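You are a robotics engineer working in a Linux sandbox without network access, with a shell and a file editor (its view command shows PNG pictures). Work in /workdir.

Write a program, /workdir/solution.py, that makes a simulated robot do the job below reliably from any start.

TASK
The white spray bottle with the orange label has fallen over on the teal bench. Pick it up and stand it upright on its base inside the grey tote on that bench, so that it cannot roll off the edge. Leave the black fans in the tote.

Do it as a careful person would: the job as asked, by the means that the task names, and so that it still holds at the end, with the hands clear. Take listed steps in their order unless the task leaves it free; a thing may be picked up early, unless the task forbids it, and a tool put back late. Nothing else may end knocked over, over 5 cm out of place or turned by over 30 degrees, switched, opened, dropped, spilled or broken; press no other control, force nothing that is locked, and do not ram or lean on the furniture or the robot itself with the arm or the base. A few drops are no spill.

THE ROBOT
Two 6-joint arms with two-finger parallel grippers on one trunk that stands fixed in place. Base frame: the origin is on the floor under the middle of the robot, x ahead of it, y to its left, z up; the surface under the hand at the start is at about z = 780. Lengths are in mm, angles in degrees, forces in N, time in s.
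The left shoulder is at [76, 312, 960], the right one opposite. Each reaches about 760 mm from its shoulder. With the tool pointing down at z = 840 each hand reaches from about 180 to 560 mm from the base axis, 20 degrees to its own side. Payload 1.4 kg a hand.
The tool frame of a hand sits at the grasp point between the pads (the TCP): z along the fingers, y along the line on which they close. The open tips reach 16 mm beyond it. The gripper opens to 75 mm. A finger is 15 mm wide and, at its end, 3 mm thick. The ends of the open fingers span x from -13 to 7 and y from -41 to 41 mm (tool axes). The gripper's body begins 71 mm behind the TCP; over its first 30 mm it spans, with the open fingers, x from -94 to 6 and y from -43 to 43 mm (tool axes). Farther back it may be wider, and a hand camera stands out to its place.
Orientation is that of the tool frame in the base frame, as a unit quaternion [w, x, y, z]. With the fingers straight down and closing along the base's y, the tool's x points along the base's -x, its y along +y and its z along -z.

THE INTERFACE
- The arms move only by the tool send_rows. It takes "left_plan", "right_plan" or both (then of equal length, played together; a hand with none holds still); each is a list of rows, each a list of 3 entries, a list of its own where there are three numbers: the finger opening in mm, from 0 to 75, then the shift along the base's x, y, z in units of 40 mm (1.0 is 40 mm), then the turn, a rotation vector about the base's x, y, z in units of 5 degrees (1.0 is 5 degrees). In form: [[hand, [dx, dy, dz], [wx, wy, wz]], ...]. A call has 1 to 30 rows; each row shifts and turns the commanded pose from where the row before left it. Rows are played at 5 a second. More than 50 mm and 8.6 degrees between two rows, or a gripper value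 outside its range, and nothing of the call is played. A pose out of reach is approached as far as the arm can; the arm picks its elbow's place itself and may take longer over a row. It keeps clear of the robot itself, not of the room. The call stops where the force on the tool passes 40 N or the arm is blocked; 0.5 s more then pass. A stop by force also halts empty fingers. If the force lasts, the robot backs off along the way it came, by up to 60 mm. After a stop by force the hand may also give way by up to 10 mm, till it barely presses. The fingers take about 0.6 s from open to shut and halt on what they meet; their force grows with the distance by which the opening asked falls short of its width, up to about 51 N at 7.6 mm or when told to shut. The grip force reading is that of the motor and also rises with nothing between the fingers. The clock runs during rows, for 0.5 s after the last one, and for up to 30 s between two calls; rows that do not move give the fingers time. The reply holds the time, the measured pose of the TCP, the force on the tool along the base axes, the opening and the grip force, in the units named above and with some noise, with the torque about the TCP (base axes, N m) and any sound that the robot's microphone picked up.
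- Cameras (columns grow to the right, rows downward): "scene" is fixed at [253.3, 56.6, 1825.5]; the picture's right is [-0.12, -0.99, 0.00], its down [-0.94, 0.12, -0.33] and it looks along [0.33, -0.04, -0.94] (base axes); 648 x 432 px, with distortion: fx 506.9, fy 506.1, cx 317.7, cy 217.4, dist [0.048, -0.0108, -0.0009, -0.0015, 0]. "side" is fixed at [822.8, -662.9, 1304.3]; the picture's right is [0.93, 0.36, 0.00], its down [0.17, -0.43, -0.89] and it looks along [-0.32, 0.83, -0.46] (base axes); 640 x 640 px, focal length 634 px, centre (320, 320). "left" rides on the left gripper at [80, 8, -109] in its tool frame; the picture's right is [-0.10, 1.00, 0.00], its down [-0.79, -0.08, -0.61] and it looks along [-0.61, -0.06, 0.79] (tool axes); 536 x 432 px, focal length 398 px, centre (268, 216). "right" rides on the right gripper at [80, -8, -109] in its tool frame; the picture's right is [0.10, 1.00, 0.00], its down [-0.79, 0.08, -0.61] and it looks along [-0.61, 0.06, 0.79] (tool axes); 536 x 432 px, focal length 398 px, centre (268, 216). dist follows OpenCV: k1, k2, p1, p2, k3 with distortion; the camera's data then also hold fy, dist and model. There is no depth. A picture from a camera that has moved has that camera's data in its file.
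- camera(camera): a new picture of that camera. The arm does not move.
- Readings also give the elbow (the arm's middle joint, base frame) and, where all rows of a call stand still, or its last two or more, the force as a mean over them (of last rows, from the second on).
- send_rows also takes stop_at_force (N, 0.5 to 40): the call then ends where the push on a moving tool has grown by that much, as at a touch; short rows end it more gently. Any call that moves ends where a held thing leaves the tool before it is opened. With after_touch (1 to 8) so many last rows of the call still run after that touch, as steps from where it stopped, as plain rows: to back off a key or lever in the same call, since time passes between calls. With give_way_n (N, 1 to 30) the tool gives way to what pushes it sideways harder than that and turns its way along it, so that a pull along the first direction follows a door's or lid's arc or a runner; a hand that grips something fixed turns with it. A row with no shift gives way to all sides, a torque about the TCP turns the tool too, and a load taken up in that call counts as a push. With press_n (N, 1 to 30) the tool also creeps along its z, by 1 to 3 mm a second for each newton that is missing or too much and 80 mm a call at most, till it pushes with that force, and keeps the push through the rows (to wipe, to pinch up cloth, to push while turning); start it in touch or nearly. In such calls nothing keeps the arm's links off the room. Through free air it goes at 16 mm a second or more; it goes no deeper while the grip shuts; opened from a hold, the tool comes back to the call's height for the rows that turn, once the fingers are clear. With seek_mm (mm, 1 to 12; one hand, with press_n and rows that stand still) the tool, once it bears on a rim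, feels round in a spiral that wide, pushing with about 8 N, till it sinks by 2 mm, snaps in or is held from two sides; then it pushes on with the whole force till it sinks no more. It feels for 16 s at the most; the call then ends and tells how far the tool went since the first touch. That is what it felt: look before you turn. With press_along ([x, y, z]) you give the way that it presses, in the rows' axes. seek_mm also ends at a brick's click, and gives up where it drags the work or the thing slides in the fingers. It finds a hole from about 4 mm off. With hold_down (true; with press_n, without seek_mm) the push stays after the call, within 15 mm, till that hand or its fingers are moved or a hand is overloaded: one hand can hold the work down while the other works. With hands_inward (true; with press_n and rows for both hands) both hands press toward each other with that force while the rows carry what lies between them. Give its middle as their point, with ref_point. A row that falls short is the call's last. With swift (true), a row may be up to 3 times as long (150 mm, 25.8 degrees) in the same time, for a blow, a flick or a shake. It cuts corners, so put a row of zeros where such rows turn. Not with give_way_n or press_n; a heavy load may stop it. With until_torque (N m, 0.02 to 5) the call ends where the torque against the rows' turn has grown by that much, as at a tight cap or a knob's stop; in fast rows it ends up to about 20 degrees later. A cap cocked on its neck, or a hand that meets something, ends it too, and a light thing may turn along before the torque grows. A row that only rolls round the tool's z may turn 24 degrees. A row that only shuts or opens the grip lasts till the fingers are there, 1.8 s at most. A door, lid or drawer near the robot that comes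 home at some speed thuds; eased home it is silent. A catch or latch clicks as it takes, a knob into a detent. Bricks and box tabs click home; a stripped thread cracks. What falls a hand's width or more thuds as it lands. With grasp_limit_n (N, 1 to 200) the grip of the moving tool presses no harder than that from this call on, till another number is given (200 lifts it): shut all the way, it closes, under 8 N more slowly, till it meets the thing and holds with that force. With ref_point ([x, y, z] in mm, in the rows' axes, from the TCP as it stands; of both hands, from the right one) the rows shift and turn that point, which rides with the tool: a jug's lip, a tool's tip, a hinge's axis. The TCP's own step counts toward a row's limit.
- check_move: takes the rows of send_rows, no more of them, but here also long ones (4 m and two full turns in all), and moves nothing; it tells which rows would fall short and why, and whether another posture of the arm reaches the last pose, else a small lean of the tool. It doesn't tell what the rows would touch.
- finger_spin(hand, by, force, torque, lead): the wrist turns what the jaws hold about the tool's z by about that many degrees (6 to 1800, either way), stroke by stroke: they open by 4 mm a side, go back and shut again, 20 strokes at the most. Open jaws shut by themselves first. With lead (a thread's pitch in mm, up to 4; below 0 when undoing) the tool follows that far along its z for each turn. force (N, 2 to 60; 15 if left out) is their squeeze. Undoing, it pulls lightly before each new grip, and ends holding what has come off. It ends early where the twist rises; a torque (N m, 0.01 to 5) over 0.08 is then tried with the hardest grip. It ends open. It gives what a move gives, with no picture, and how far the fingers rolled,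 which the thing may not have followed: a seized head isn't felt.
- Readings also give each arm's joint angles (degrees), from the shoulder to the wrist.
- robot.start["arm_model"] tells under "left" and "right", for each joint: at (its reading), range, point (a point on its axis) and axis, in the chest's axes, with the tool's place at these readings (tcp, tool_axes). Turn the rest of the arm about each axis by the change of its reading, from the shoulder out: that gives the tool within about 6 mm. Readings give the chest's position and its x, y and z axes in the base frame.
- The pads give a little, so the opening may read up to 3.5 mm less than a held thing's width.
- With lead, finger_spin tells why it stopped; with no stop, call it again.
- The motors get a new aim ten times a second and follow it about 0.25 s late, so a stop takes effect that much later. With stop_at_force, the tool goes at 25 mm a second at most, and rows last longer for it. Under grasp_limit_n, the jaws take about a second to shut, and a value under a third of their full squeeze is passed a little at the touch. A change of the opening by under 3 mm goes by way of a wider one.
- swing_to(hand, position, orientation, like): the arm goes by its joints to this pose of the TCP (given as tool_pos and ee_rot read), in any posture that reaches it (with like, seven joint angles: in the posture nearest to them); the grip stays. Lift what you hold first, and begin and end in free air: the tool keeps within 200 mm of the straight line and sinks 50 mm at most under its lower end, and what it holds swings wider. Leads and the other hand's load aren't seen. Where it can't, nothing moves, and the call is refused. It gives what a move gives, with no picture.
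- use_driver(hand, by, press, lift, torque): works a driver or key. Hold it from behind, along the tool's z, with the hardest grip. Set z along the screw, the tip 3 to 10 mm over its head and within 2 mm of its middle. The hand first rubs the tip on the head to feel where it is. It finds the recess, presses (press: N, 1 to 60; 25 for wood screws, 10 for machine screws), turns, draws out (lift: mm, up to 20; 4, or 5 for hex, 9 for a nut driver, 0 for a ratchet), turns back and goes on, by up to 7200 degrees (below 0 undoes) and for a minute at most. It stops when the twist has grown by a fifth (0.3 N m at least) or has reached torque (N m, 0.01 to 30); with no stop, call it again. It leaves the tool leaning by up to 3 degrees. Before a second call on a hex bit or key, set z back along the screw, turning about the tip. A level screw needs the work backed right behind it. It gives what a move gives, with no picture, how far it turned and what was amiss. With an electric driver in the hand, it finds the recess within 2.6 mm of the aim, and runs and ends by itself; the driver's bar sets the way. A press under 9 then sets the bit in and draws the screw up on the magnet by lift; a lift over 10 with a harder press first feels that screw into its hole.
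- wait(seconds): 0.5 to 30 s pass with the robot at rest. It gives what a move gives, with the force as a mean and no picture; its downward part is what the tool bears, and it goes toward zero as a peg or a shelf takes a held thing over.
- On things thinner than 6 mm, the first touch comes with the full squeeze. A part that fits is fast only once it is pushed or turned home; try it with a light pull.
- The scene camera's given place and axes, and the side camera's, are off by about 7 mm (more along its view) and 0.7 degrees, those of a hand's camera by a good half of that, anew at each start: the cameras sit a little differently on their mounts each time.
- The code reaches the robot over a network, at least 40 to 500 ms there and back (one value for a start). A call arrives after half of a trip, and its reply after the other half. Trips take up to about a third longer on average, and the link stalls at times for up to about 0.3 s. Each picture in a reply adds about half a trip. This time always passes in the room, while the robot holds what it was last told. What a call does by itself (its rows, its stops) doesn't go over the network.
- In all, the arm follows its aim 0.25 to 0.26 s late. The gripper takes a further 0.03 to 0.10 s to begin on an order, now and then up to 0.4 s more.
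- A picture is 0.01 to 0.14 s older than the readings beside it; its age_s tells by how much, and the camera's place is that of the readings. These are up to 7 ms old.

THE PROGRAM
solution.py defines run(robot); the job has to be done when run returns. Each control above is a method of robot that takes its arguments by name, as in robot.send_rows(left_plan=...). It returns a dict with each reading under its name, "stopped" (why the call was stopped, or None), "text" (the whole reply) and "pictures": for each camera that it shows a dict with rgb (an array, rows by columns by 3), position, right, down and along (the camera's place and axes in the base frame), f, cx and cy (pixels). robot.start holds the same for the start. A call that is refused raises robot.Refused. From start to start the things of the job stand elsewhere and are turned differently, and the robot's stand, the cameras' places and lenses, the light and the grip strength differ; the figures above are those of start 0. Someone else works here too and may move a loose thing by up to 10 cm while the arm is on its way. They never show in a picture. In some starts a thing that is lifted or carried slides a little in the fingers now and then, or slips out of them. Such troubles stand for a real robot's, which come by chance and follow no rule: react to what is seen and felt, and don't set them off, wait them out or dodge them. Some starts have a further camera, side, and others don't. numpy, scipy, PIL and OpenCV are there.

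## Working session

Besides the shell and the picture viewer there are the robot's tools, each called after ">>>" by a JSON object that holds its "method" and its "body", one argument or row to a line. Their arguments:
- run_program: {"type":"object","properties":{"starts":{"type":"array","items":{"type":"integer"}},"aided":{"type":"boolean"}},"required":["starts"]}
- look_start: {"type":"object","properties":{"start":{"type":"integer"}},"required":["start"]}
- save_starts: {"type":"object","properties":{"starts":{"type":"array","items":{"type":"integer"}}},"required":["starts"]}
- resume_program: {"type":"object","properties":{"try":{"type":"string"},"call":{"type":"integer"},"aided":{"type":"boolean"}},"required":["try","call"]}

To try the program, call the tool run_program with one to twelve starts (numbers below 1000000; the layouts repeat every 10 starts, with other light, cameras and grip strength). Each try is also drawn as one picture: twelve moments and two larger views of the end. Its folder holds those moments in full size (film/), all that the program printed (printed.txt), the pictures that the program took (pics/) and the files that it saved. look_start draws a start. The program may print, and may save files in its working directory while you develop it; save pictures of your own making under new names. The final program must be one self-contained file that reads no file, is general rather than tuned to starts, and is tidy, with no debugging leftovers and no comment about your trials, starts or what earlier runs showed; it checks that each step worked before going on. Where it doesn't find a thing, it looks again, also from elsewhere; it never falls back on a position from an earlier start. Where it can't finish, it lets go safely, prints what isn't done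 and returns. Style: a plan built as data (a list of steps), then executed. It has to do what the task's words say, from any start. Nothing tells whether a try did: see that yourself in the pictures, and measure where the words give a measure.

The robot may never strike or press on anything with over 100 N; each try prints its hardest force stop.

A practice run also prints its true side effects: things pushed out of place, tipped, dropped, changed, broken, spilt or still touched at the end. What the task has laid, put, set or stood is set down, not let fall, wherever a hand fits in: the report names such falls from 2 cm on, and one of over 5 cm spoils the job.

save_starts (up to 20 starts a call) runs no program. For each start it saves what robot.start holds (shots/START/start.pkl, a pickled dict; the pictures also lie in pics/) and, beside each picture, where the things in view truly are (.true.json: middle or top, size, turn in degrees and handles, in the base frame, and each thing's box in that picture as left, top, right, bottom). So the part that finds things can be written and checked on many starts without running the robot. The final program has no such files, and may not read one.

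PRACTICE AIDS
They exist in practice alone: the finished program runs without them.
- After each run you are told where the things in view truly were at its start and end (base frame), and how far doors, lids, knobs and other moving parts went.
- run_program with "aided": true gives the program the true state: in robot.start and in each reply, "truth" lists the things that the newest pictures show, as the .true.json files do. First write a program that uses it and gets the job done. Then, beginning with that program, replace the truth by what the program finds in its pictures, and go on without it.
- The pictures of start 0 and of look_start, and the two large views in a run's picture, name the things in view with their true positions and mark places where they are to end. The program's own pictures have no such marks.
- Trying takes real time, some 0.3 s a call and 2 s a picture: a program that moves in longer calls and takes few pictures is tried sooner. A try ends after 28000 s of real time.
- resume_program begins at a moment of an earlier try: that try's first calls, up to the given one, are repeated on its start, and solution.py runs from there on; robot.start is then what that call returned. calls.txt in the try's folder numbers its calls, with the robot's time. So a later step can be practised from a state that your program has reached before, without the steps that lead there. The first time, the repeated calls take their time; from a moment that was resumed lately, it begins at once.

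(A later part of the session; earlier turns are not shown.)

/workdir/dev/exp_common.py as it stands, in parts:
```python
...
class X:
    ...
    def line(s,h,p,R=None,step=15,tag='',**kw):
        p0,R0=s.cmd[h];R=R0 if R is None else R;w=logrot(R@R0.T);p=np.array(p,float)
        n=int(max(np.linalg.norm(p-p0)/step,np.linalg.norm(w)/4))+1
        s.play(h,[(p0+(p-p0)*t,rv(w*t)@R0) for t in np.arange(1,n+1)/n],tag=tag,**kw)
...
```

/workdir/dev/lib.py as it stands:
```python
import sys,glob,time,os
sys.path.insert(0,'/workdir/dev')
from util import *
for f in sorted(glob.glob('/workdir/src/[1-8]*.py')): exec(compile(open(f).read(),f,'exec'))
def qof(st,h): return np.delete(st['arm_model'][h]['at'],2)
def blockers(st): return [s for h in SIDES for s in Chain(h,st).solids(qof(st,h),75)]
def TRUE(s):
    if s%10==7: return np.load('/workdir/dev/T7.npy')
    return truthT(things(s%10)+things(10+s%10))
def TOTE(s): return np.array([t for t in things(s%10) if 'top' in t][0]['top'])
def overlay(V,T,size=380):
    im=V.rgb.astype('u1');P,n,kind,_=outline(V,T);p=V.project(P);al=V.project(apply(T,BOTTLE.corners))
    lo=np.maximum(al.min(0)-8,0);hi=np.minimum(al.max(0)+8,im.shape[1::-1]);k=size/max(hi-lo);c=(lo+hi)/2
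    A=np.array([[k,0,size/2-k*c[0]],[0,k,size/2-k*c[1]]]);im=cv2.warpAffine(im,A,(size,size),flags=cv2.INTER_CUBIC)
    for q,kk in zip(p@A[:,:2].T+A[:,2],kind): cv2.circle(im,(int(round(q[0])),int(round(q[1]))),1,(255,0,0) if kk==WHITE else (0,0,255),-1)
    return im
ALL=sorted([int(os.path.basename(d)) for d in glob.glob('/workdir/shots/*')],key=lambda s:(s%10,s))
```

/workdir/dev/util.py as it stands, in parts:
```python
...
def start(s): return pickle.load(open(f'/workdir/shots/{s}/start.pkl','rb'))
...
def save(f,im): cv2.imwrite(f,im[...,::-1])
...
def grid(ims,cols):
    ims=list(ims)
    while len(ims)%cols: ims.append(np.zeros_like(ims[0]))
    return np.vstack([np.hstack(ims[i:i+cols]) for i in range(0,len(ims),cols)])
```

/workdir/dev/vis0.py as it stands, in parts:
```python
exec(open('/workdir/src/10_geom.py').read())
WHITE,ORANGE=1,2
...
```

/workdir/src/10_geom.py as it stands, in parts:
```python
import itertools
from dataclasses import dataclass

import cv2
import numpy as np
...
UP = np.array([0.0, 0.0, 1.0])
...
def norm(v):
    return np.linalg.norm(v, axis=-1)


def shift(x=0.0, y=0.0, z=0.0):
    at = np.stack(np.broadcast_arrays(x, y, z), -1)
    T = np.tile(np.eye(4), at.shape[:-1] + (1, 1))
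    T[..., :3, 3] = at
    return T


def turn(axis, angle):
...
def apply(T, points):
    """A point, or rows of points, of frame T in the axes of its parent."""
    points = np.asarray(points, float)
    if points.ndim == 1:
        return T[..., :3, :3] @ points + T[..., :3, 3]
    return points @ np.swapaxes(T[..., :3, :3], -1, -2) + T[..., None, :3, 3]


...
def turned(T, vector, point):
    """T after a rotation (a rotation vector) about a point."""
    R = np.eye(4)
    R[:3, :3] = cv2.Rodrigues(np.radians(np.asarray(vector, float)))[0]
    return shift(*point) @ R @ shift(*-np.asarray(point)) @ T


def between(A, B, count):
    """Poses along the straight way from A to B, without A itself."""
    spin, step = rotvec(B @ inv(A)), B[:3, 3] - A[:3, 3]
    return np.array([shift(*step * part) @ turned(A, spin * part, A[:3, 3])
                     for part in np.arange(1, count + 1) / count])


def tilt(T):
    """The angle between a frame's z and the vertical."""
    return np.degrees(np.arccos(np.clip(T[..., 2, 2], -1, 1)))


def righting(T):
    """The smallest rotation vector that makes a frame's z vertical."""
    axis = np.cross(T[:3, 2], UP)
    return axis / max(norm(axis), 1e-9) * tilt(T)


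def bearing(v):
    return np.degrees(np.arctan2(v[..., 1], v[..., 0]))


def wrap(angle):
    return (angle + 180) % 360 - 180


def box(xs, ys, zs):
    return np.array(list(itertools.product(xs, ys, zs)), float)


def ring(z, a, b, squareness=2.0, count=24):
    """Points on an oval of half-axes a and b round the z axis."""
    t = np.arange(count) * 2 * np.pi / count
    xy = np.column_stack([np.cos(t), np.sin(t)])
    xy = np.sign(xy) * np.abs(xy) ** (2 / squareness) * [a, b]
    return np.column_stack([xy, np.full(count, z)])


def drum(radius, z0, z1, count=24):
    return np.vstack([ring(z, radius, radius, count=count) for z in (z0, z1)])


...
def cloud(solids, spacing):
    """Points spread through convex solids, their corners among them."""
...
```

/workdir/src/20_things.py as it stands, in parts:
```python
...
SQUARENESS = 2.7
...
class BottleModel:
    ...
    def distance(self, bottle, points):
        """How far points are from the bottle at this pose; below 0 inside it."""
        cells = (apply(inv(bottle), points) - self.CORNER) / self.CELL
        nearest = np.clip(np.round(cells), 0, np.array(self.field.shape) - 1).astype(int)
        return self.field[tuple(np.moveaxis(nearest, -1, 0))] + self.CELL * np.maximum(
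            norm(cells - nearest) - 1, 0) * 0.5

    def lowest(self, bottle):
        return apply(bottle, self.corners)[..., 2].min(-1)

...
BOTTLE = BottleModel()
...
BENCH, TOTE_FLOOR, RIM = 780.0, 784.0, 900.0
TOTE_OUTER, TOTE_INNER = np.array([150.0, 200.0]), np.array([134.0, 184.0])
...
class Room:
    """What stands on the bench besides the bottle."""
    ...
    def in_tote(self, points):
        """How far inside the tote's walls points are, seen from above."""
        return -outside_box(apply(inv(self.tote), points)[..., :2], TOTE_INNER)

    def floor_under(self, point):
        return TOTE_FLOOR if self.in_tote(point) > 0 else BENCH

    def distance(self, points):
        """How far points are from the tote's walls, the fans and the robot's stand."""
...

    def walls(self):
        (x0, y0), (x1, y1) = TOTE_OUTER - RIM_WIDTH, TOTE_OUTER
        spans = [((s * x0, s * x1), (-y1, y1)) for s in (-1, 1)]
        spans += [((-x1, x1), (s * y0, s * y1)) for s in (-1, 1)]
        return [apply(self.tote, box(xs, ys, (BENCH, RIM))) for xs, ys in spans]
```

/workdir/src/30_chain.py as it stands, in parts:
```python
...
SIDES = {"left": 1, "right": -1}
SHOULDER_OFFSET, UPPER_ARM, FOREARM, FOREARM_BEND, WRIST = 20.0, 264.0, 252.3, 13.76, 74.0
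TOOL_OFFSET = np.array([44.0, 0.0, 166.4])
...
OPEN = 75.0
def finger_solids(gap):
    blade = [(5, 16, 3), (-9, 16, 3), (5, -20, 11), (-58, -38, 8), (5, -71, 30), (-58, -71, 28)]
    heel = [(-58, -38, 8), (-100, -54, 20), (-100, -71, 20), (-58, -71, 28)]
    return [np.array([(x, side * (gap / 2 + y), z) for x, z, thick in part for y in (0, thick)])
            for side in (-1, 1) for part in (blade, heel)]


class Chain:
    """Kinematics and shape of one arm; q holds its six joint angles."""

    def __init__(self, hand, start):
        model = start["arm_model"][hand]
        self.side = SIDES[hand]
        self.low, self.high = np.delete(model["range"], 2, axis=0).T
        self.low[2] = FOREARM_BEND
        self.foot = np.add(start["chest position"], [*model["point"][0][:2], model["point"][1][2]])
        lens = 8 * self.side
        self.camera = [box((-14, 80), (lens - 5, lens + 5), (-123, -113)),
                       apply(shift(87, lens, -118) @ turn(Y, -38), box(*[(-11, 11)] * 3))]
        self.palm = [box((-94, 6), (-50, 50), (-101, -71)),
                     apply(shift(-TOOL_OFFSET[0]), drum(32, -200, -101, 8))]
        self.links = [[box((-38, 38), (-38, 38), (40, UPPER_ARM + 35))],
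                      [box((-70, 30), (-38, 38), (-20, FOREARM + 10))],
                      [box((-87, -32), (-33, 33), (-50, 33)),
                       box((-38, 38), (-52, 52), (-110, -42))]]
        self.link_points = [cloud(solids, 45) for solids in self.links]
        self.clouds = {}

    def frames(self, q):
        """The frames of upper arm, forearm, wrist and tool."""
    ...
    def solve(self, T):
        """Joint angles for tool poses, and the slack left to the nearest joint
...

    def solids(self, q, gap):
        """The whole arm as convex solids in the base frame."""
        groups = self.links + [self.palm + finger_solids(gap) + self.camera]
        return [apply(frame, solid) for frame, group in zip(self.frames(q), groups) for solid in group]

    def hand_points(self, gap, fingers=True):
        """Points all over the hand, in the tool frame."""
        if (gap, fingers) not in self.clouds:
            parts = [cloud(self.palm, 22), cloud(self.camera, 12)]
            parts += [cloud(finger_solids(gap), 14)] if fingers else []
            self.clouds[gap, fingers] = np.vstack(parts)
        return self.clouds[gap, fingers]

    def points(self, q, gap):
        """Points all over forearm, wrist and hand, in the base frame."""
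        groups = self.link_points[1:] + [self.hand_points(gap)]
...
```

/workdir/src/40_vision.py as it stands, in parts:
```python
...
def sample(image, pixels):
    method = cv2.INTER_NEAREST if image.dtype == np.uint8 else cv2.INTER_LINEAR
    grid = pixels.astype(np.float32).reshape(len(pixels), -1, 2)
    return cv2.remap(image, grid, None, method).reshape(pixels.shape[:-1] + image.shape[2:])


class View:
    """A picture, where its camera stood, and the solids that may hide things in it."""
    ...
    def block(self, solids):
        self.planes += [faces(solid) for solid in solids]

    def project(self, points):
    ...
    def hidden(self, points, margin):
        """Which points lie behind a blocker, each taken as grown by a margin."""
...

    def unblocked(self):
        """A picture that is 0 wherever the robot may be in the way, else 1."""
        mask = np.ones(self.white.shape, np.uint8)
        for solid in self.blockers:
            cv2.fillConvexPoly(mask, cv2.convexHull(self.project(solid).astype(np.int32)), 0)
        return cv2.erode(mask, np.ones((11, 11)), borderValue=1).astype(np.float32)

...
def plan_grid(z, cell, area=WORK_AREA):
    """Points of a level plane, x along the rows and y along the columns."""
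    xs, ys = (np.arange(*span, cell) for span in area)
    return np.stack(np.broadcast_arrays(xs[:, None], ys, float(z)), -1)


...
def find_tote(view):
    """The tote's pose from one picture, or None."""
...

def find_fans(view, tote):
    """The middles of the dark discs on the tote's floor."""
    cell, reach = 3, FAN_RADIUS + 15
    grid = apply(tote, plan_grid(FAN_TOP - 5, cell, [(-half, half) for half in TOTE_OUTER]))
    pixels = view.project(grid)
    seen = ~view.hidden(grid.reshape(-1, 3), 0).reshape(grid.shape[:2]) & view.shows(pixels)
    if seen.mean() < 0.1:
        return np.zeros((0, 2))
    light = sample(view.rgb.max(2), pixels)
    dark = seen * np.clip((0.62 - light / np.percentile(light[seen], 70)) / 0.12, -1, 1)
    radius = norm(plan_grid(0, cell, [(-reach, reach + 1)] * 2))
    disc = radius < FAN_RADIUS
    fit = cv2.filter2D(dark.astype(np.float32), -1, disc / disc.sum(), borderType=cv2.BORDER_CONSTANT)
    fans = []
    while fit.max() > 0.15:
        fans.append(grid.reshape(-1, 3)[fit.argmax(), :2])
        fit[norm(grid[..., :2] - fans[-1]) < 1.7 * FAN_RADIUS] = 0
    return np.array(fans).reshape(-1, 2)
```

```bash
cd /workdir; cat dev/kin_core.py dev/exp_common.py dev/e3.py dev/util.py dev/e2.py dev/mont.py; ls runs runs/006_start0 | head -40; python3 dev/mont.py /tmp/m.png 2 0.8 shots/5/pics/000_scene.png shots/5/pics/000_side.png shots/7/pics/000_scene.png shots/6/pics/000_side.png
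```

```text
import numpy as np
from scipy.spatial.transform import Rotation as Rot
UPPER, FORE, BEND, WRIST, HAND, OFFSET = 264.0, 252.3, 13.76, 74.0, 166.4, 44.0
SIDE={'left':1,'right':-1}
LO=np.array([-148,-88,2,-88,2,-118.]);HI=np.array([173,118,175,88,178,118.])
def quat(q): return Rot.from_quat([q[1],q[2],q[3],q[0]]).as_matrix()
def rv(v): return Rot.from_rotvec(np.radians(v)).as_matrix()
def fk(hand,q):
    s=SIDE[hand]
    a=np.radians(-s*q[0]); r=np.array([np.cos(a),np.sin(a),0]); n=np.array([-np.sin(a),np.cos(a),0]); Z=np.array([0,0,1.])
    d=lambda t: r*np.sin(np.radians(t))+Z*np.cos(np.radians(t))
    sh=np.array([60,300*s,960.])+20*r
    el=sh+UPPER*d(q[1]); j4=el+FORE*d(q[1]+q[2]-BEND); t=q[1]+q[2]+q[3]
    w=j4+WRIST*d(t)
    R=np.column_stack([d(t+90),n,d(t)])
    R=R@rv([-s*(q[4]-90),0,0])@rv([0,0,-s*q[5]])
    return w+R@np.array([OFFSET,0,HAND]),R,[sh,el,j4,w]
def ik(hand,p,R):
    """vectorised: p (...,3), R (...,3,3) -> q (...,6), margin"""
    s=SIDE[hand]
    w=p-R[...,:,0]*OFFSET-R[...,:,2]*HAND-np.array([60,300*s,960.])
    a=np.arctan2(w[...,1],w[...,0]); c,sn=np.cos(a),np.sin(a)
    z=R[...,:,2]; zr=z[...,0]*c+z[...,1]*sn; zn=-z[...,0]*sn+z[...,1]*c
    t=np.arctan2(zr,z[...,2])%(2*np.pi)
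    lean=np.arcsin(np.clip(zn,-1,1))
    u=np.hypot(w[...,0],w[...,1])-20-WRIST*np.sin(t); v=w[...,2]-WRIST*np.cos(t)
    D=np.hypot(u,v)
    ce=(D*D-UPPER**2-FORE**2)/(2*UPPER*FORE); e=np.arccos(np.clip(ce,-1,1))
    q2=np.arctan2(u,v)-np.arctan2(FORE*np.sin(e),UPPER+FORE*np.cos(e))
    q3=e+np.radians(BEND); q4=t-q2-q3
    x0=np.stack([c*np.cos(t),sn*np.cos(t),-np.sin(t)],-1)
    roll=np.arctan2(-(R[...,:,1]*x0).sum(-1),(R[...,:,0]*x0).sum(-1))
    q=np.degrees(np.stack([-s*a,q2,q3,(q4+np.pi)%(2*np.pi)-np.pi,np.pi/2+s*lean,-s*roll],-1))
    m=np.minimum(np.minimum(q-LO,HI-q).min(-1),(UPPER+FORE-D))
    return q,m
import pickle
def logrot(R): return np.degrees(Rot.from_matrix(R).as_rotvec())
def tool(az,pitch,roll=0):
    return rv([0,0,az])@rv([0,-pitch,0])@np.diag([-1.,1,-1])@rv([0,0,roll])
class X:
    def __init__(s,robot):
        s.r=robot; s.last=robot.start; s.log=[]
        s.cmd={h:(np.array(s.last[h+'_tool_pos']),quat(s.last[h+'_ee_rot'])) for h in SIDE}
        s.gap={h:75 for h in SIDE}
    def rep(s,h,tag=''):
        r=s.last;p=np.array(r[h+'_tool_pos']);R=quat(r[h+'_ee_rot'])
        print(tag,'t',r['t'],'p',p,'err',np.round(p-s.cmd[h][0],1),np.round(logrot(R@s.cmd[h][1].T),1),'F',r[h+'_wrist_force'],'T',r[h+'_ft_torque'],'gap',r[h+'_finger_gap'],r[h+'_grasp_force'],'stop',r['stopped'],'pics',list(r['pictures']))
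    def play(s,h,poses,gap=None,tag='',**kw):
        if gap is not None: s.gap[h]=gap
        rows=[]
        for p,R in poses:
            rows.append([s.gap[h],((p-s.cmd[h][0])/40).tolist(),(logrot(R@s.cmd[h][1].T)/5).tolist()]);s.cmd[h]=(p,R)
        for i in range(0,len(rows),30):
            s.last=s.r.send_rows(**{h+'_plan':rows[i:i+30]},**kw)
        s.rep(h,tag)
    def joint(s,h,p,R,tag='',**kw):
        q0=ik(h,*s.cmd[h])[0];q1,m=ik(h,np.array(p,float),R)
        if m<0: print('UNREACH',tag,q1,m);return
        n=int(max(np.abs(q1-q0).max()/4,np.linalg.norm(p-s.cmd[h][0])/25,np.linalg.norm(logrot(R@s.cmd[h][1].T))/4))+1
        s.play(h,[fk(h,q0+(q1-q0)*t)[:2] for t in np.arange(1,n+1)/n],tag=tag,**kw)
    def line(s,h,p,R=None,step=15,tag='',**kw):
        p0,R0=s.cmd[h];R=R0 if R is None else R;w=logrot(R@R0.T);p=np.array(p,float)
        n=int(max(np.linalg.norm(p-p0)/step,np.linalg.norm(w)/4))+1
        s.play(h,[(p0+(p-p0)*t,rv(w*t)@R0) for t in np.arange(1,n+1)/n],tag=tag,**kw)
    def grip(s,h,g,n=5,**kw): s.play(h,[s.cmd[h]]*n,gap=g,tag='grip',**kw)
    def pic(s,c,name):
        r=s.r.camera(camera=c); s.log.append((name,c,{k:v for k,v in r.items()}))
        pickle.dump(s.log,open('log.pkl','wb'))
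        for t in r.get('truth',[]):
            if 'bottle' in t['name']: print('  ',name,c,{k:t[k] for k in('centre','yaw','tilt','axis','pivot','now') if k in t})
        return r
def lookat(h,target,az,pitch,roll,dist):
    R=tool(az,pitch,roll);s=SIDE[h]
    d=np.array([-0.61,-0.06*s,0.79]);dn=np.array([-0.79,-0.08*s,-0.61])
    v=d-0.25*dn;v/=np.linalg.norm(v)
    return np.array(target)-R@(np.array([80,8*s,-109])+v*dist),R
def tb(r):
    T=r['truth'];b=[t for t in T if t['name']=='spray bottle'][0];t=[t for t in T if 'trigger' in t['name']][0]
    c=np.array(b['centre']);y=-np.array(t['axis']);y/=np.linalg.norm(y)
    v=np.array(t['pivot'])-c;v-=y*(v@y);v/=np.linalg.norm(v)
    a=np.arctan2(32,113);z=v*np.cos(a)+np.cross(y,v)*np.sin(a)
    R=np.column_stack([np.cross(y,z),y,z])
    return c-135*z+3.5*R[:,0],R
def run(robot):
    x=X(robot);h='left'
    def inhand(name,c='side'):
        r=robot.camera(camera=c)
        try: p,R=tb(r)
        except Exception: print('no truth');return
        P=np.array(x.last[h+'_tool_pos']);Q=quat(x.last[h+'_ee_rot'])
        print('   ',name,'base',np.round(p),'up',np.round(R[:,2],2),'tcp in b',np.round(R.T@(P-p),1),'toolz in b',np.round(R.T@Q[:,2],2),'trig',[t['now'] for t in r['truth'] if 'now' in t])
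    p,R=tb(robot.camera(camera='side'))
    print(p,R)
    g=p+R@[0,0,252]
    T=tool(0,50)
    x.joint(h,g-T[:,2]*110+[0,0,30],T,tag='pre0')
    p,R=tb(robot.camera(camera='side'));g=p+R@[0,0,252]
    x.line(h,g-T[:,2]*90,tag='pre')
    x.line(h,g+[3,0,0],tag='at');inhand('at')
    x.grip(h,0,6);inhand('shut')
    for dz in (15,30,45,60):
        x.line(h,g+[0,0,dz],step=8,tag='lift');inhand('lift')
    x.line(h,g+[0,0,50],step=8,tag='down');x.last=robot.wait(seconds=1);x.rep(h);inhand('down')
    if x.last[h+'_finger_gap']<10: return
    for pi in (65,80,50):
        x.line(h,g+[-40,0,80],tool(0,pi),tag=f'pitch{pi}');inhand('p')
    for f in (30,20,14):
        x.grip(h,0,6,grasp_limit_n=f);inhand(f'f{f}')
import numpy as np,cv2,pickle,json,glob,os
def proj(c,P):
    d=np.asarray(P,float)-c['position'];x=d@np.array(c['right']);y=d@np.array(c['down']);z=d@np.array(c['along'])
    x=x/z;y=y/z
    if 'dist' in c:
        k1,k2,p1,p2,k3=c['dist'];r=x*x+y*y;g=1+k1*r+k2*r*r+k3*r**3
        x,y=x*g+2*p1*x*y+p2*(r+2*x*x),y*g+p1*(r+2*y*y)+2*p2*x*y
    return np.stack([c['cx']+c['f']*x,c['cy']+c.get('fy',c['f'])*y],-1)
def truth_pose(things):
    b=[t for t in things if t['name']=='spray bottle'];t=[t for t in things if 'trigger' in t['name']]
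    if not b: return None
    b=b[0];c=np.array(b['centre'])
    if t:
        t=t[0];y=-np.array(t['axis']);y/=np.linalg.norm(y)
        v=np.array(t['pivot'])-c;v-=y*(v@y);v/=np.linalg.norm(v)
        a=np.arctan2(32,113);z=v*np.cos(a)+np.cross(y,v)*np.sin(a)
        R=np.column_stack([np.cross(y,z),y,z])
        return c-135*z,R
    return c,None
def start(s): return pickle.load(open(f'/workdir/shots/{s}/start.pkl','rb'))
def things(s):
    out=[]
    for f in glob.glob(f'/workdir/shots/{s}/pics/*.true.json'): out+=json.load(open(f))['things']
    return out
def rectify(c,p,R,k=3,x0=-75,x1=75,z0=-15,z1=285,y=0):
    X,Z=np.meshgrid(np.arange(x0,x1,1/k),np.arange(z1,z0,-1/k))
    uv=proj(c,p+X[...,None]*R[:,0]+Z[...,None]*R[:,2]+y*R[:,1]).astype('f4')
    im=cv2.remap(c['rgb'],uv[...,0]-.5,uv[...,1]-.5,cv2.INTER_CUBIC)
    g=im.copy()
    for x in range(-70,x1,10): cv2.line(g,(int((x-x0)*k),0),(int((x-x0)*k),im.shape[0]),(255,0,0) if x%50==0 else (0,0,255),1)
    for z in range(-10,z1,10):
        cv2.line(g,(0,int((z1-z)*k)),(im.shape[1],int((z1-z)*k)),(255,0,0) if z%50==0 else (0,0,255),1)
    im=cv2.addWeighted(im,.75,g,.25,0)
    for z in range(0,z1,50): cv2.putText(im,str(z),(2,int((z1-z)*k)),0,.4,(255,255,0))
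    return im
def save(f,im): cv2.imwrite(f,im[...,::-1])
def truthT(things):
    r=truth_pose(things)
    if r is None or r[1] is None: return None
    T=np.eye(4);T[:3,:3]=r[1];T[:3,3]=r[0]+3.5*r[1][:,0];return T
def grid(ims,cols):
    ims=list(ims)
    while len(ims)%cols: ims.append(np.zeros_like(ims[0]))
    return np.vstack([np.hstack(ims[i:i+cols]) for i in range(0,len(ims),cols)])
def tb(r):
    T=r['truth'];b=[t for t in T if t['name']=='spray bottle'][0];t=[t for t in T if 'trigger' in t['name']][0]
    c=np.array(b['centre']);y=-np.array(t['axis']);y/=np.linalg.norm(y)
    v=np.array(t['pivot'])-c;v-=y*(v@y);v/=np.linalg.norm(v)
    a=np.arctan2(32,113);z=v*np.cos(a)+np.cross(y,v)*np.sin(a)
    R=np.column_stack([np.cross(y,z),y,z])
    return c-135*z+3.5*R[:,0],R
def run(robot):
    x=X(robot);h='left'
    def inhand(name,c='side'):
        r=robot.camera(camera=c)
        try: p,R=tb(r)
        except Exception: print('no truth');return
        P=np.array(x.last[h+'_tool_pos']);Q=quat(x.last[h+'_ee_rot'])
        print('   ',name,'base',np.round(p),'up',np.round(R[:,2],2),'tcp in b',np.round(R.T@(P-p),1),'toolz in b',np.round(R.T@Q[:,2],2),'trig',[t['now'] for t in r['truth'] if 'now' in t])
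    p,R=tb(robot.camera(camera='side'))
    print(p,R)
    g=p+R@[0,0,254]
    if R[2,2]>.9:
        T=tool(0,50)
        x.joint(h,g-T[:,2]*90+[0,60,20],T,tag='pre0')
        x.line(h,g-T[:,2]*90,tag='pre');x.pic('left','pre')
        x.line(h,g+[0,0,3],tag='at');x.pic('left','at');inhand('at')
        x.grip(h,0,6);x.pic('left','shut');inhand('shut')
        x.line(h,g+[0,0,50],step=8,tag='lift');x.last=robot.wait(seconds=1);x.rep(h);inhand('lift')
        x.line(h,g+[0,0,35],step=8,tag='down');x.last=robot.wait(seconds=1);x.rep(h);inhand('down')
        for pi in (60,70,80,60,40):
            x.line(h,g+[-40,0,60],tool(0,pi),tag=f'pitch{pi}');inhand('p')
        for f in (25,15,10):
            x.grip(h,0,6,grasp_limit_n=f);inhand(f'f{f}')
        x.grip(h,0,6,grasp_limit_n=200)
        x.line(h,g+[-40,0,0],step=5,tag='put',stop_at_force=8);inhand('put')
    else:
        T=tool(0,0)
        x.joint(h,g+[0,0,100],T,tag='pre');x.pic('left','pre')
        x.line(h,g,tag='at');x.pic('left','at');inhand('at')
        x.grip(h,0,6);x.pic('left','shut');inhand('shut')
        piv=p+[0,0,-50]
        for a in (15,30,45,60,75,90):
            x.line(h,piv+rv([0,a,0])@(g-piv),tool(0,a*.3),step=10,tag=f'arc{a}');inhand(f'arc{a}')
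        x.line(h,x.cmd[h][0]+[-50,0,40],step=8,tag='lift');inhand('lift');x.pic('left','hang')
        x.last=robot.wait(seconds=2);x.rep(h);inhand('lift')
import sys
from PIL import Image, ImageDraw
def mont(files,out,cols,scale=1.0):
    ims=[Image.open(f).convert('RGB') for f in files]
    w=int(max(i.width for i in ims)*scale);h=int(max(i.height for i in ims)*scale)
    rows=(len(ims)+cols-1)//cols
    M=Image.new('RGB',(w*cols,h*rows))
    for k,(i,f) in enumerate(zip(ims,files)):
        i=i.resize((int(i.width*scale),int(i.height*scale)),Image.LANCZOS)
        ImageDraw.Draw(i).text((3,3),f[-40:],fill=(255,255,0))
        M.paste(i,((k%cols)*w,(k//cols)*h))
    M.save(out)
if __name__=='__main__':
    mont(sys.argv[4:],sys.argv[1],int(sys.argv[2]),float(sys.argv[3]))
runs:
004_start0
005_start0
005_start6
006_start0
006_start10
006_start20
006_start30

runs/006_start0:
calls.txt
film
film.png
pics
printed.txt
solution.py
```

View /tmp/m.png

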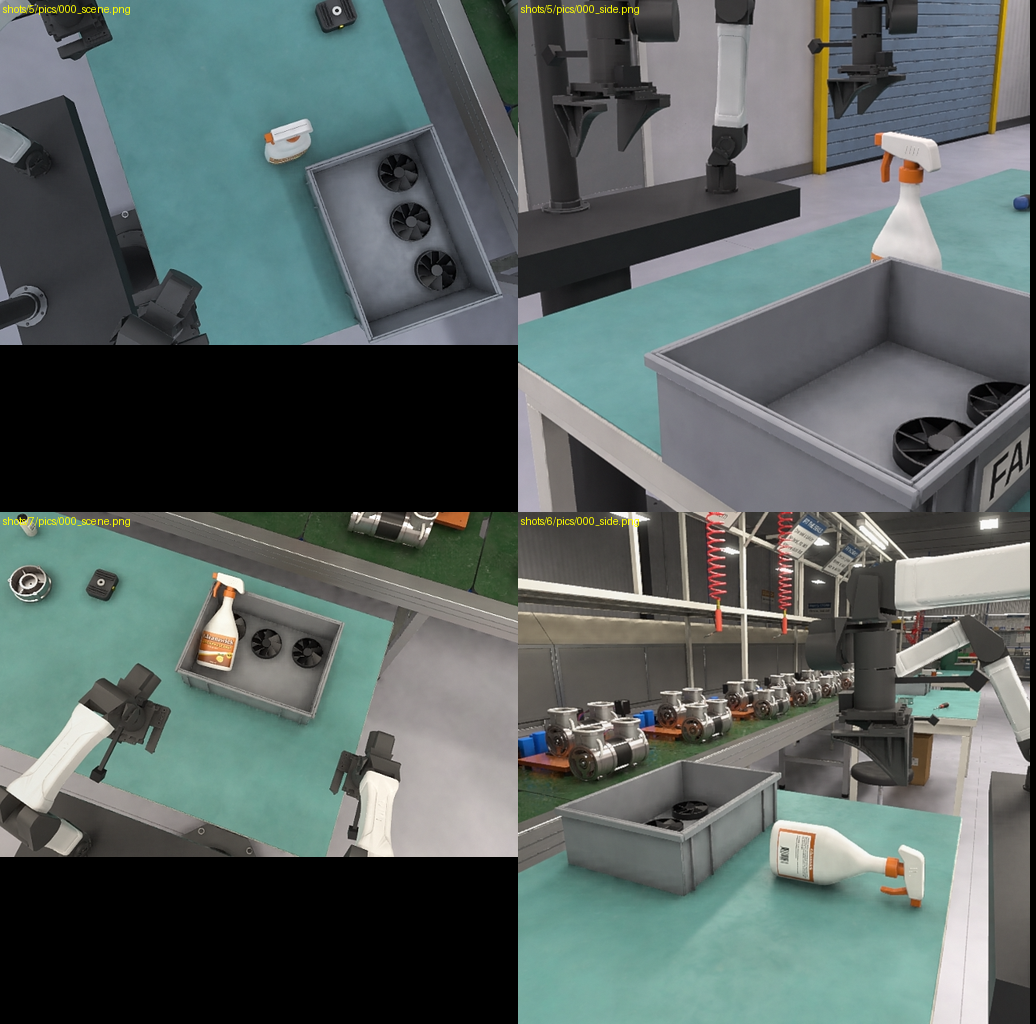

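```bash
cd /workdir; cat dev/t5.py; cat > dev/t6.py <<'E'
from lib import *
import pickle
cache='/workdir/dev/cache.pkl'
C=pickle.load(open(cache,'rb')) if os.path.exists(cache) else {}
ims=[]
for s in ALL:
    st=start(s);V=View(st['pictures']['scene'],blockers=blockers(st))
    if s not in C: C[s]=find_tote(V)
    T=C[s]
    if s in (0,10,20,40,1,777771,4,44,15,106,7,17,27,37,47,33):
        g=apply(T,plan_grid(797,2,[(-h,h) for h in TOTE_OUTER]))
        V.block(Room(T,[]).walls())
        im=sample(V.rgb,V.project(g)); hid=V.hidden(g.reshape(-1,3),0).reshape(g.shape[:2]); im[hid,0]+=50
        ims.append(np.clip(im,0,255).astype('u1'))
pickle.dump(C,open(cache,'wb'))
save('/tmp/m.png',grid(ims,4))
E
cd dev; time python3 t6.py
```

```text
exec(open('/workdir/dev/lib.py').read())
st=start(1)
for h in SIDES:
    c=Chain(h,st);q=np.array([20,30,80,20,50,70.]);T=c.tool(q);print(c.solve(T),c.tool(qof(st,h))[:3,3],st[h+'_tool_pos'],len(c.points(q,75)),len(BOTTLE.points))
for s in (ALL if len(sys.argv)<2 else map(int,sys.argv[1:])):
    st=start(s);t0=time.time();V=View(st['pictures']['scene'],blockers=blockers(st))
    tote=find_tote(V);t1=time.time()
    if tote is not None:
        V.block(Room(tote,[]).walls());fans=find_fans(V,tote)
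        ts=f"{np.round(tote[:2,3]-TOTE(s)[:2])} {bearing(tote[:3,0]):.1f} m={rim_match(V,tote[None],.7)[0]:.2f} {np.round(fans-tote[:2,3])[np.argsort(fans[:,1])].astype(int).tolist()}"
    else: ts='NO TOTE'
    B=find_bottle(V);T=TRUE(s)
    if B is not None:
        B,_=fit_bottle([V],B,drift=10,floor=780 if s%10!=7 else 784,first=6)
    print(s,ts,'NONE' if B is None else f"{np.round(apply(B,MIDDLE)-apply(T,MIDDLE))} {np.round(rotvec(B@inv(T)))} a={agreement(V,shift(*-_[0])@B):.2f}",f'{t1-t0:.1f} {time.time()-t1:.1f}',flush=True)
real	3m17.944s
user	3m22.990s
sys	0m8.160s
```

View /tmp/m.png

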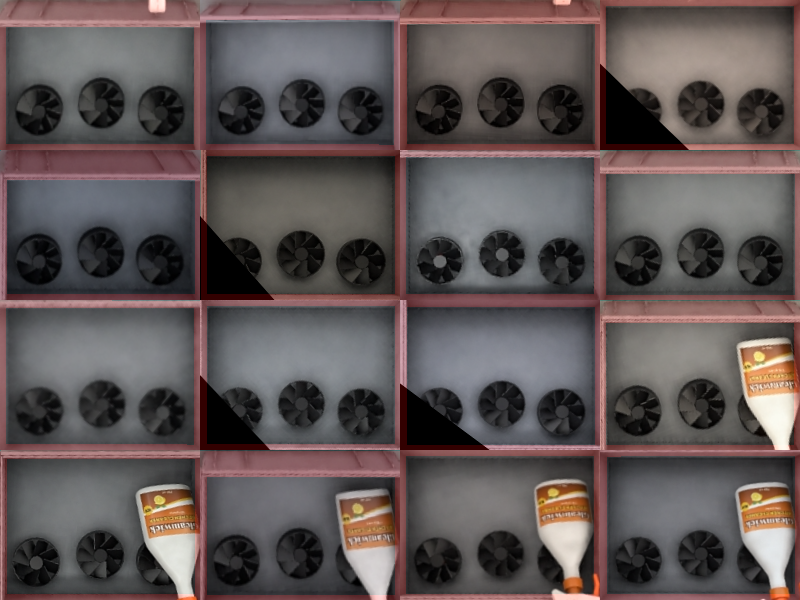

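```bash
cd /workdir; python3 - <<'E'
s=open('src/40_vision.py').read()
i=s.index('def find_fans')
s=s[:i]+'''def find_fans(view, tote):
    """The middles of the dark discs on the tote's floor."""
    middles = apply(tote, plan_grid(FAN_TOP, 3, [(-r, r) for r in TOTE_INNER - FAN_RADIUS + 5])).reshape(-1, 3)
    light, seen = np.log(cv2.GaussianBlur(view.rgb.mean(2), (0, 0), 0.8) + 8), view.unblocked(2)
    inner, outer = (view.project(middles[:, None] + ring(0, r, r, count=36))
                    for r in (FAN_RADIUS - 4, FAN_RADIUS + 7))
    step = np.clip((sample(light, outer) - sample(light, inner) - 0.15) / 0.2, -1, 1)
    match = (step * sample(seen, inner) * sample(seen, outer)).mean(1)
    fans = []
    while match.max() > 0.13:
        fans.append(middles[match.argmax(), :2])
        match[norm(middles[:, :2] - fans[-1]) < 1.8 * FAN_RADIUS] = 0
    return np.array(fans).reshape(-1, 2)


'''
open('src/40_vision.py','w').write(s)
E
cat > dev/t6.py <<'E'
from lib import *
import pickle
C=pickle.load(open('/workdir/dev/cache.pkl','rb'))
def unb(self,grow=5):
    mask = np.ones(self.white.shape, np.uint8)
    for solid in self.blockers:
        cv2.fillConvexPoly(mask, cv2.convexHull(self.project(solid).astype(np.int32)), 0)
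    return cv2.erode(mask, np.ones((2*grow+1,)*2), borderValue=1).astype(np.float32)
View.unblocked=unb
for s in ALL:
    st=start(s);T=C[s];B=shift(*(T[:2,3]-TOTE(s)[:2]))@TRUE(s)
    V=View(st['pictures']['scene'],blockers=blockers(st)+Room(T,[]).walls()+[apply(B,p) for p in BOTTLE.solids])
    t=time.time();f=find_fans(V,T);print(s,np.round(f-T[:2,3])[np.argsort(f[:,1])].astype(int).tolist(),round(time.time()-t,2))
E
cd dev; time python3 t6.py
```

```text
0 [[64, -124], [52, 2], [67, 119]] 0.15
10 [[65, -122], [55, 1], [69, 118]] 0.09
20 [[65, -124], [49, -1], [66, 119]] 0.09
30 [[64, -127], [55, -1], [67, 119]] 0.09
40 [[69, -121], [55, -1], [77, 119]] 0.1
1 [[62, -127], [52, -4], [66, 116]] 0.2
11 [[61, -124], [55, -1], [67, 116]] 0.11
21 [[64, -127], [52, -1], [70, 119]] 0.13
31 [[70, -124], [58, 2], [70, 116]] 0.12
41 [[64, -124], [55, -1], [67, 116]] 0.1
101 [[63, -124], [55, -1], [71, 119]] 0.12
777771 [[74, -120], [61, -4], [75, 120]] 0.1
2 [[66, -128], [55, -2], [68, 118]] 0.11
12 [[64, -127], [55, -1], [67, 116]] 0.23
22 [[64, -124], [58, -1], [67, 116]] 0.1
32 [[64, -124], [49, -1], [67, 116]] 0.09
42 [[69, -121], [52, -1], [71, 119]] 0.12
3 [[69, -126], [58, 0], [71, 120]] 0.15
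13 [[68, -126], [55, -3], [66, 120]] 0.2
23 [[65, -125], [49, -2], [69, 121]] 0.16
33 [[70, -118], [55, 2], [73, 122]] 0.18
43 [[70, -127], [58, 2], [73, 119]] 0.14
500003 [[70, -121], [55, -1], [73, 119]] 0.15
4 [[64, -124], [55, -1], [67, 119]] 0.19
14 [[66, -121], [52, 2], [71, 122]] 0.16
24 [[69, -121], [58, -4], [71, 113]] 0.11
34 [[70, -118], [55, 5], [73, 119]] 0.09
44 [[67, -121], [55, 2], [70, 119]] 0.13
104 [[61, -127], [52, -1], [64, 116]] 0.12
5 [[67, -121], [52, 2], [67, 122]] 0.11
15 [[71, -124], [58, 5], [72, 120]] 0.11
25 [[70, -121], [58, -1], [76, 122]] 0.11
35 [[70, -121], [55, 5], [73, 122]] 0.11
45 [[67, -121], [52, 5], [67, 122]] 0.15
500005 [[67, -124], [55, -1], [73, 122]] 0.16
6 [[70, -124], [52, 5], [70, 122]] 0.19
16 [[66, -123], [55, -3], [68, 117]] 0.23
26 [[65, -123], [55, 0], [66, 120]] 0.13
36 [[62, -127], [52, -1], [63, 116]] 0.11
46 [[67, -124], [58, -1], [70, 122]] 0.16
106 [[71, -120], [61, 0], [75, 120]] 0.15
7 [[62, -128], [58, -2], [71, 118]] 0.11
17 [[70, -130], [61, -1], [73, 116]] 0.1
27 [[66, -126], [55, -3], [69, 117]] 0.1
37 [[72, -125], [61, 2], [68, 119]] 0.12
47 [[69, -123], [58, 0], [68, 117]] 0.13
107 [[66, -130], [61, -1], [74, 115]] 0.14
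777777 [[65, -127], [58, -4], [69, 116]] 0.14
real	0m26.576s
user	0m12.328s
sys	0m12.283s
```

```bash
cd /workdir; python3 - <<'E'
s=open('src/40_vision.py').read()
s=s.replace('''    def unblocked(self):
        """A picture that is 0 wherever the robot may be in the way, else 1."""''','''    def unblocked(self, border=5):
        """A picture that is 0 on the blockers and some pixels round them, else 1."""''')
s=s.replace("np.ones((11, 11)), borderValue=1)","np.ones((2 * border + 1,) * 2), borderValue=1)")
open('src/40_vision.py','w').write(s)
s=open('src/10_geom.py').read()
s=s.replace("from dataclasses import dataclass\n","from dataclasses import dataclass\nfrom functools import cached_property\n")
open('src/10_geom.py','w').write(s)
s=open('src/20_things.py').read()
s=s.replace('''    def walls(self):''','''    def gap_to(self, bottles):
        """How far the bottle is from all that, at each of some poses."""
        return self.distance(apply(bottles, BOTTLE.points)).min(-1)

    def walls(self):''')
open('src/20_things.py','w').write(s)
E
cat > src/50_planning.py <<'E'
# ------------------------------------------------------------------ planning

STANDOFF = 110.0  # how far behind the grasp the hand's straight approach begins
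ANGLES = np.arange(30, 331, 5)


@dataclass(eq=False)
class Pinch:
    """A place for the pads. They close along the y of `seat`, a pose in the
    bottle's frame, and the hand can be set at any angle about that line."""
    seat: np.ndarray
    width: float
    opening: float
    depth: float  # how far beyond the TCP the seat lies
    cost: float

    def grasp(self, angle):
        """The tool's pose in the bottle's frame."""
        return self.seat @ turn(Y, angle) @ shift(z=-self.depth)

    @cached_property
    def leeway(self):
        """For each of ANGLES, the room that the bottle leaves to the hand."""
        def gap(points, back):
            return BOTTLE.distance(np.eye(4), apply(self.grasp(ANGLES) @ shift(z=-back), points)).min(-1)

        pads, fingers = (cloud(finger_solids(g), 7) for g in (self.width + 5, self.opening))
        body = cloud(PALM + camera_solids(1) + camera_solids(-1), 12)
        ways = [gap(body, back) for back in (0, 30, 60)] + [gap(fingers, back) + 6 for back in (0, 15, 30, 50)]
        return np.where(gap(pads, 0) > 0, np.min(ways, 0), -1)


def pinches():
    """The pads go on the head's flat sides, else round the neck or just under it."""
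    found = [Pinch(shift(-2, 0, z) @ turn(Z, azimuth), 24, OPEN, 3, cost)
             for z, cost in ((248, 0.0), (255, 0.1)) for azimuth in (0, 180)]
    found += [Pinch(shift(z=z) @ turn(Z, azimuth), width, opening, depth, cost)
              for z, width, opening, depth, cost in (
                  (192, 28, 54, 2, 0.6), (184, 28, 60, 8, 1.2), (176, 34, OPEN, 9, 1.8), (168, 41, OPEN, 10, 2.4))
              for azimuth in range(0, 360, 15)]
    return found


PINCHES = pinches()


@dataclass
class Way:
    """A way to move the bottle: its poses, and the hand's angle on it at each."""
    cost: float
    chain: Chain
    pinch: Pinch
    bottles: np.ndarray
    angles: np.ndarray


def risk(gap):
    """The cost of passing something this closely."""
    return np.where(gap > 0, np.exp(-np.maximum(gap, 0) / 10), np.inf)


def arm_leeway(chain, tools, gap, room):
    """For tool poses, the lesser of the arm's slack and its distance from the room."""
    q, slack = chain.solve(tools)
    points = chain.points(q[slack > 0], gap)
    clear = np.minimum(room.distance(points), points[..., 2] - BENCH).min(-1)
    slack[slack > 0] = np.minimum(slack[slack > 0] + 4, clear)
    return slack


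def approach_leeway(chain, tools, pinch, room):
    """The same for the straight way of the open hand to or from some grasps."""
    backs = shift(z=-np.linspace(0, STANDOFF, 4))
    return arm_leeway(chain, tools[..., None, :, :] @ backs, pinch.opening, room).min(-1)


def stays_clear(bottles, room):
    """Whether the bottle's way keeps off the room, apart from where it began."""
    gaps = room.gap_to(bottles)
    return gaps.min() > min(gaps[0], 10) - 3


def tote_spots(room):
    """Upright poses on the tote's floor, and the cost of each."""
    x, y, yaw = box(*(np.arange(-r, r + 1, 8) for r in TOTE_INNER - 38), range(0, 360, 15)).T
    spots = room.tote @ shift(x, y, TOTE_FLOOR) @ turn(Z, yaw)
    gaps = room.distance(apply(spots, ring(12, 52.5, 29, SQUARENESS, 16))).min(-1)
    return spots[gaps > 8], 3 * risk(gaps[gaps > 8])


def bench_spots(room, bottle):
    """Upright poses on the bench between the robot and the tote, the nearest first."""
    x, y, yaw = box((-280, -340), (-130, 0, 130), (-30, 30)).T
    spots = shift(*room.tote[:2, 3]) @ shift(x, y, BENCH) @ turn(Z, yaw)
    spots = spots[room.gap_to(spots) > 30]
    return spots[np.argsort(norm(spots[:, :3, 3] - bottle[:3, 3]))]


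def at_level(bottles, z):
    return shift(z=z - bottles[..., 2, 3]) @ bottles


def carrying(start, goal, level):
    """The upright bottle's poses: straight up, across with its base at a level, and down."""
    stations = [start, at_level(start, level), at_level(goal, level), goal]
    return np.concatenate([start[None]] + [between(*leg, 6) for leg in itertools.pairwise(stations)])


def plan_carry(chain, pinch, grasp, bottle, spots, costs, room):
    """The best way to one of some spots with a given grasp: (cost, the bottle's poses)."""
    best = np.inf, None
    spin = np.abs(wrap(bearing(spots[:, :3, 0]) - bearing(bottle[:3, 0])))
    costs = costs + spin / 600 + norm(spots[:, :3, 3] - bottle[:3, 3]) / 3000
    for level, extra in ((TOTE_FLOOR + 45, 0.0), (RIM + 40, 0.0), (RIM + 22, 0.25)):
        slack = np.minimum(*(chain.solve(at @ grasp)[1] for at in (spots, at_level(spots, level))))
        hopes = costs + extra + risk(np.where(slack > 0, slack + 4, 0))
        if level < RIM:
            hopes[(room.in_tote(spots[:, :3, 3]) > 0) != (room.in_tote(bottle[:3, 3]) > 0)] = np.inf
        for i in np.argsort(hopes)[:60:5]:
            if hopes[i] >= best[0]:
                break
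            bottles = carrying(bottle, spots[i], level)
            leeway = min(arm_leeway(chain, bottles[1:] @ grasp, pinch.width, room).min(),
                         approach_leeway(chain, spots[i] @ grasp, pinch, room))
            cost = costs[i] + extra + risk(leeway)
            if cost < best[0] and stays_clear(bottles, room):
                best = cost, bottles
    return best


def plan_transfer(chains, bottle, spots, costs, room):
    """The best way to take the standing bottle to one of some spots, or None."""
    best = Way(np.inf, None, None, None, None)
    for pinch, chain in itertools.product(PINCHES, chains):
        if pinch.cost >= min(best.cost, 1.0):
            break
        for angle, leeway in zip(ANGLES[::2], pinch.leeway[::2]):
            cost = pinch.cost + risk(leeway) + abs(angle - 120) / 400
            if cost < best.cost:
                cost += risk(approach_leeway(chain, bottle @ pinch.grasp(angle), pinch, room))
            if cost < best.cost:
                rest, bottles = plan_carry(chain, pinch, pinch.grasp(angle), bottle, spots, costs, room)
                if cost + rest < best.cost:
                    best = Way(cost + rest, chain, pinch, bottles, np.full(len(bottles), angle))
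    return best if best.chain else None


def raising(bottle, room, drag, spin, count=16):
    """The bottle's poses as it is tipped up about the edge of its base, drawn a
    little toward its head at first and swung round the vertical."""
    rim = apply(bottle, ring(0, 50, 27, SQUARENESS))
    edge = rim[rim[:, 2] < rim[:, 2].min() + 2].mean(0)
    ahead = bottle[:2, 2] / max(norm(bottle[:2, 2]), 1e-6)
    parts = np.linspace(0, 1, count)
    bottles = np.array([shift(*ahead * drag * min(1, 2.5 * part))
                        @ turned(turned(bottle, righting(bottle) * part, edge), UP * spin * part, edge)
                        for part in parts])
    rise = room.floor_under(bottles[-1, :3, 3]) - BOTTLE.lowest(bottles)
    return shift(z=rise - rise[0] * (1 - parts)) @ bottles


def cheapest_columns(costs):
    """The cheapest way down a table's rows that drifts slowly across its columns."""
    jumps = np.abs(np.subtract.outer(*[np.arange(costs.shape[1])] * 2))
    toll = np.where(jumps <= 3, 0.002 * jumps ** 2, np.inf)
    total, origins = costs[0], []
    for row in costs[1:]:
        origins.append((total + toll).argmin(1))
        total = (total + toll).min(1) + row
    columns = [total.argmin()]
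    for origin in reversed(origins):
        columns.insert(0, origin[columns[0]])
    return total.min(), np.array(columns)


def plan_pivot(chain, pinch, bottles, room):
    """The hand's best angle on the bottle at each of its poses: (cost, angles)."""
    tools = bottles[:, None] @ pinch.grasp(ANGLES)
    usable = (chain.solve(tools)[1] > 0) & (pinch.leeway > 0)
    if cheapest_columns(np.where(usable, 0, np.inf))[0] == np.inf:
        return np.inf, None
    leeway = np.zeros(usable.shape)
    leeway[usable] = arm_leeway(chain, tools[usable], pinch.width, room)
    costs = (risk(leeway) + risk(pinch.leeway)) / 8
    for end in (0, -1):
        costs[end, usable[end]] += risk(approach_leeway(chain, tools[end, usable[end]], pinch, room))
    costs[0] += risk(pinch.leeway)
    cost, columns = cheapest_columns(costs)
    return cost, ANGLES[columns]


def plan_raise(chains, bottle, room):
    """The best way to stand a lying or leaning bottle up about where it is, or None."""
    options = []
    for drag, spin in itertools.product((0, 35, 70, 105), range(-120, 121, 30)):
        bottles = raising(bottle, room, drag, spin)
        if stays_clear(bottles, room):
            cost = drag / 400 + abs(spin) / 100 + 2 * risk(room.gap_to(bottles[-1]) / 1.5)
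            options += [(cost + pinch.cost, pinch, bottles) for pinch in PINCHES
                        if abs((bottle @ pinch.seat)[2, 1]) < (0.3 if pinch.cost < 0.5 else 0.14)]
    best = Way(np.inf, None, None, None, None)
    for (cost, pinch, bottles), chain in itertools.product(sorted(options, key=lambda o: o[0]), chains):
        if cost >= best.cost:
            break
        rest, angles = plan_pivot(chain, pinch, bottles, room)
        if cost + rest < best.cost:
            best = Way(cost + rest, chain, pinch, bottles, angles)
    return best if best.chain else None


E
python3 - <<'E'
s=open('/workdir/src/30_chain.py').read()
s=s.replace('''class Chain:''','''def camera_solids(side):
    lens = 8 * side
    return [box((-14, 80), (lens - 5, lens + 5), (-123, -113)),
            apply(shift(87, lens, -118) @ turn(Y, -38), box(*[(-11, 11)] * 3))]


PALM = [box((-94, 6), (-50, 50), (-101, -71)), apply(shift(-TOOL_OFFSET[0]), drum(32, -200, -101, 8))]
LINKS = [[box((-38, 38), (-38, 38), (40, UPPER_ARM + 35))],
         [box((-70, 30), (-38, 38), (-20, FOREARM + 10))],
         [box((-87, -32), (-33, 33), (-50, 33)), box((-38, 38), (-52, 52), (-110, -42))]]


class Chain:''')
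a=s.index("        lens = 8 * self.side");b=s.index("        self.clouds = {}")
s=s[:a]+"        self.link_points = [cloud(solids, 45) for solids in LINKS[1:]]\n"+s[b:]
s=s.replace("        self.side = SIDES[hand]","        self.hand, self.side = hand, SIDES[hand]")
a=s.index("    def solids(self")
s=s[:a]+'''    def solids(self, q, gap):
        """The whole arm as convex solids in the base frame."""
        groups = LINKS + [PALM + finger_solids(gap) + camera_solids(self.side)]
        return [apply(frame, solid) for frame, group in zip(self.frames(q), groups) for solid in group]

    def points(self, q, gap):
        """Points all over forearm, wrist and hand, in the base frame."""
        if gap not in self.clouds:
            self.clouds[gap] = np.vstack([cloud(PALM, 26), cloud(camera_solids(self.side), 12),
                                          cloud(finger_solids(gap), 18)])
        groups = self.link_points + [self.clouds[gap]]
        return np.concatenate([apply(*pair) for pair in zip(self.frames(q)[1:], groups)], -2)


'''
open('/workdir/src/30_chain.py','w').write(s)
E
cat > dev/t7.py <<'E'
from lib import *
np.set_printoptions(suppress=True,linewidth=200,precision=2)
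def ROOM(s):
    t=shift(*TOTE(s)[:2]);return Room(t,t[:2,3]+np.array([(70,-124),(56,1),(72,122)]))
def desc(w,room):
    if w is None: return 'NONE'
    tools=w.bottles@w.pinch.grasp(w.angles);q,sl=w.chain.solve(tools)
    return f"cost {w.cost:.2f} {w.chain.hand} seat {w.pinch.seat[:3,3]} az {bearing(w.pinch.seat[:3,0]):.0f} ang {w.angles[0]}->{w.angles[-1]} pitch {180-tilt(tools[0]):.0f}->{180-tilt(tools[-1]):.0f} end {w.bottles[-1][:3,3].round()} yaw {bearing(w.bottles[-1][:3,0]):.0f} top {w.bottles[:,2,3].max():.0f} gap {room.gap_to(w.bottles[-1]):.0f} slack {sl.min():.0f} lee {arm_leeway(w.chain,tools,w.pinch.width,room).min():.0f}"
if __name__=='__main__':
  for s in range(8):
    st=start(s);chains=[Chain(h,st) for h in SIDES];room=ROOM(s);B=TRUE(s);t=time.time()
    if tilt(B)>10:
        w=plan_raise(chains,B,room);print(s,'raise',desc(w,room),round(time.time()-t,1));t=time.time()
        if w is None: continue
        print('   ',w.angles)
        B=w.bottles[-1]
    w=plan_transfer(chains,B,*tote_spots(room),room);print(s,'carry',desc(w,room),round(time.time()-t,1))
E
cd dev; time python3 t7.py
```

```text
0 carry cost 0.59 left seat [ -2.   0. 248.] az 0 ang 90->90 pitch 90->90 end [707. 118. 784.] yaw -15 top 940 gap 27 slack 27 lee 31 3.6
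1 raise cost 0.68 left seat [ -2.   0. 255.] az 0 ang 260->130 pitch 11->50 end [453. 205. 780.] yaw -6 top 833 gap 74 slack 30 lee 27 4.4
    [260 255 245 230 220 210 200 190 180 170 160 155 145 140 135 130]
1 carry cost 0.64 left seat [ -2.   0. 248.] az 0 ang 100->100 pitch 80->80 end [674. 161. 784.] yaw -15 top 940 gap 27 slack 27 lee 31 5.7
2 carry cost 0.53 left seat [ -2.   0. 248.] az 0 ang 90->90 pitch 90->90 end [697. 136. 784.] yaw -30 top 940 gap 36 slack 32 lee 30 4.8
3 carry cost 0.55 left seat [ -2.   0. 248.] az 0 ang 90->90 pitch 90->90 end [682.  30. 784.] yaw -30 top 940 gap 36 slack 21 lee 25 2.1
4 raise cost 0.67 left seat [ -2.   0. 255.] az 0 ang 260->130 pitch 11->50 end [465. 198. 780.] yaw -6 top 833 gap 62 slack 32 lee 33 4.2
    [260 250 240 230 220 210 200 190 180 170 160 155 145 140 135 130]
4 carry cost 0.53 left seat [ -2.   0. 248.] az 0 ang 100->100 pitch 80->80 end [682. 198. 784.] yaw -15 top 940 gap 34 slack 26 lee 30 1.5
5 carry cost 1.22 left seat [ -2.   0. 248.] az 0 ang 80->80 pitch 100->100 end [724.  12. 784.] yaw -15 top 940 gap 25 slack 5 lee 9 3.9
6 raise cost 0.63 left seat [ -2.   0. 255.] az 0 ang 260->130 pitch 11->50 end [510. 200. 780.] yaw -6 top 833 gap 67 slack 39 lee 33 3.4
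    [260 250 240 230 220 210 200 190 180 170 160 155 145 140 135 130]
6 carry cost 0.67 left seat [ -2.   0. 248.] az 0 ang 90->90 pitch 90->90 end [732. 231. 784.] yaw -15 top 940 gap 32 slack 22 lee 26 2.0
7 raise NONE 1.0
real	0m44.023s
user	0m36.391s
sys	0m6.394s
```

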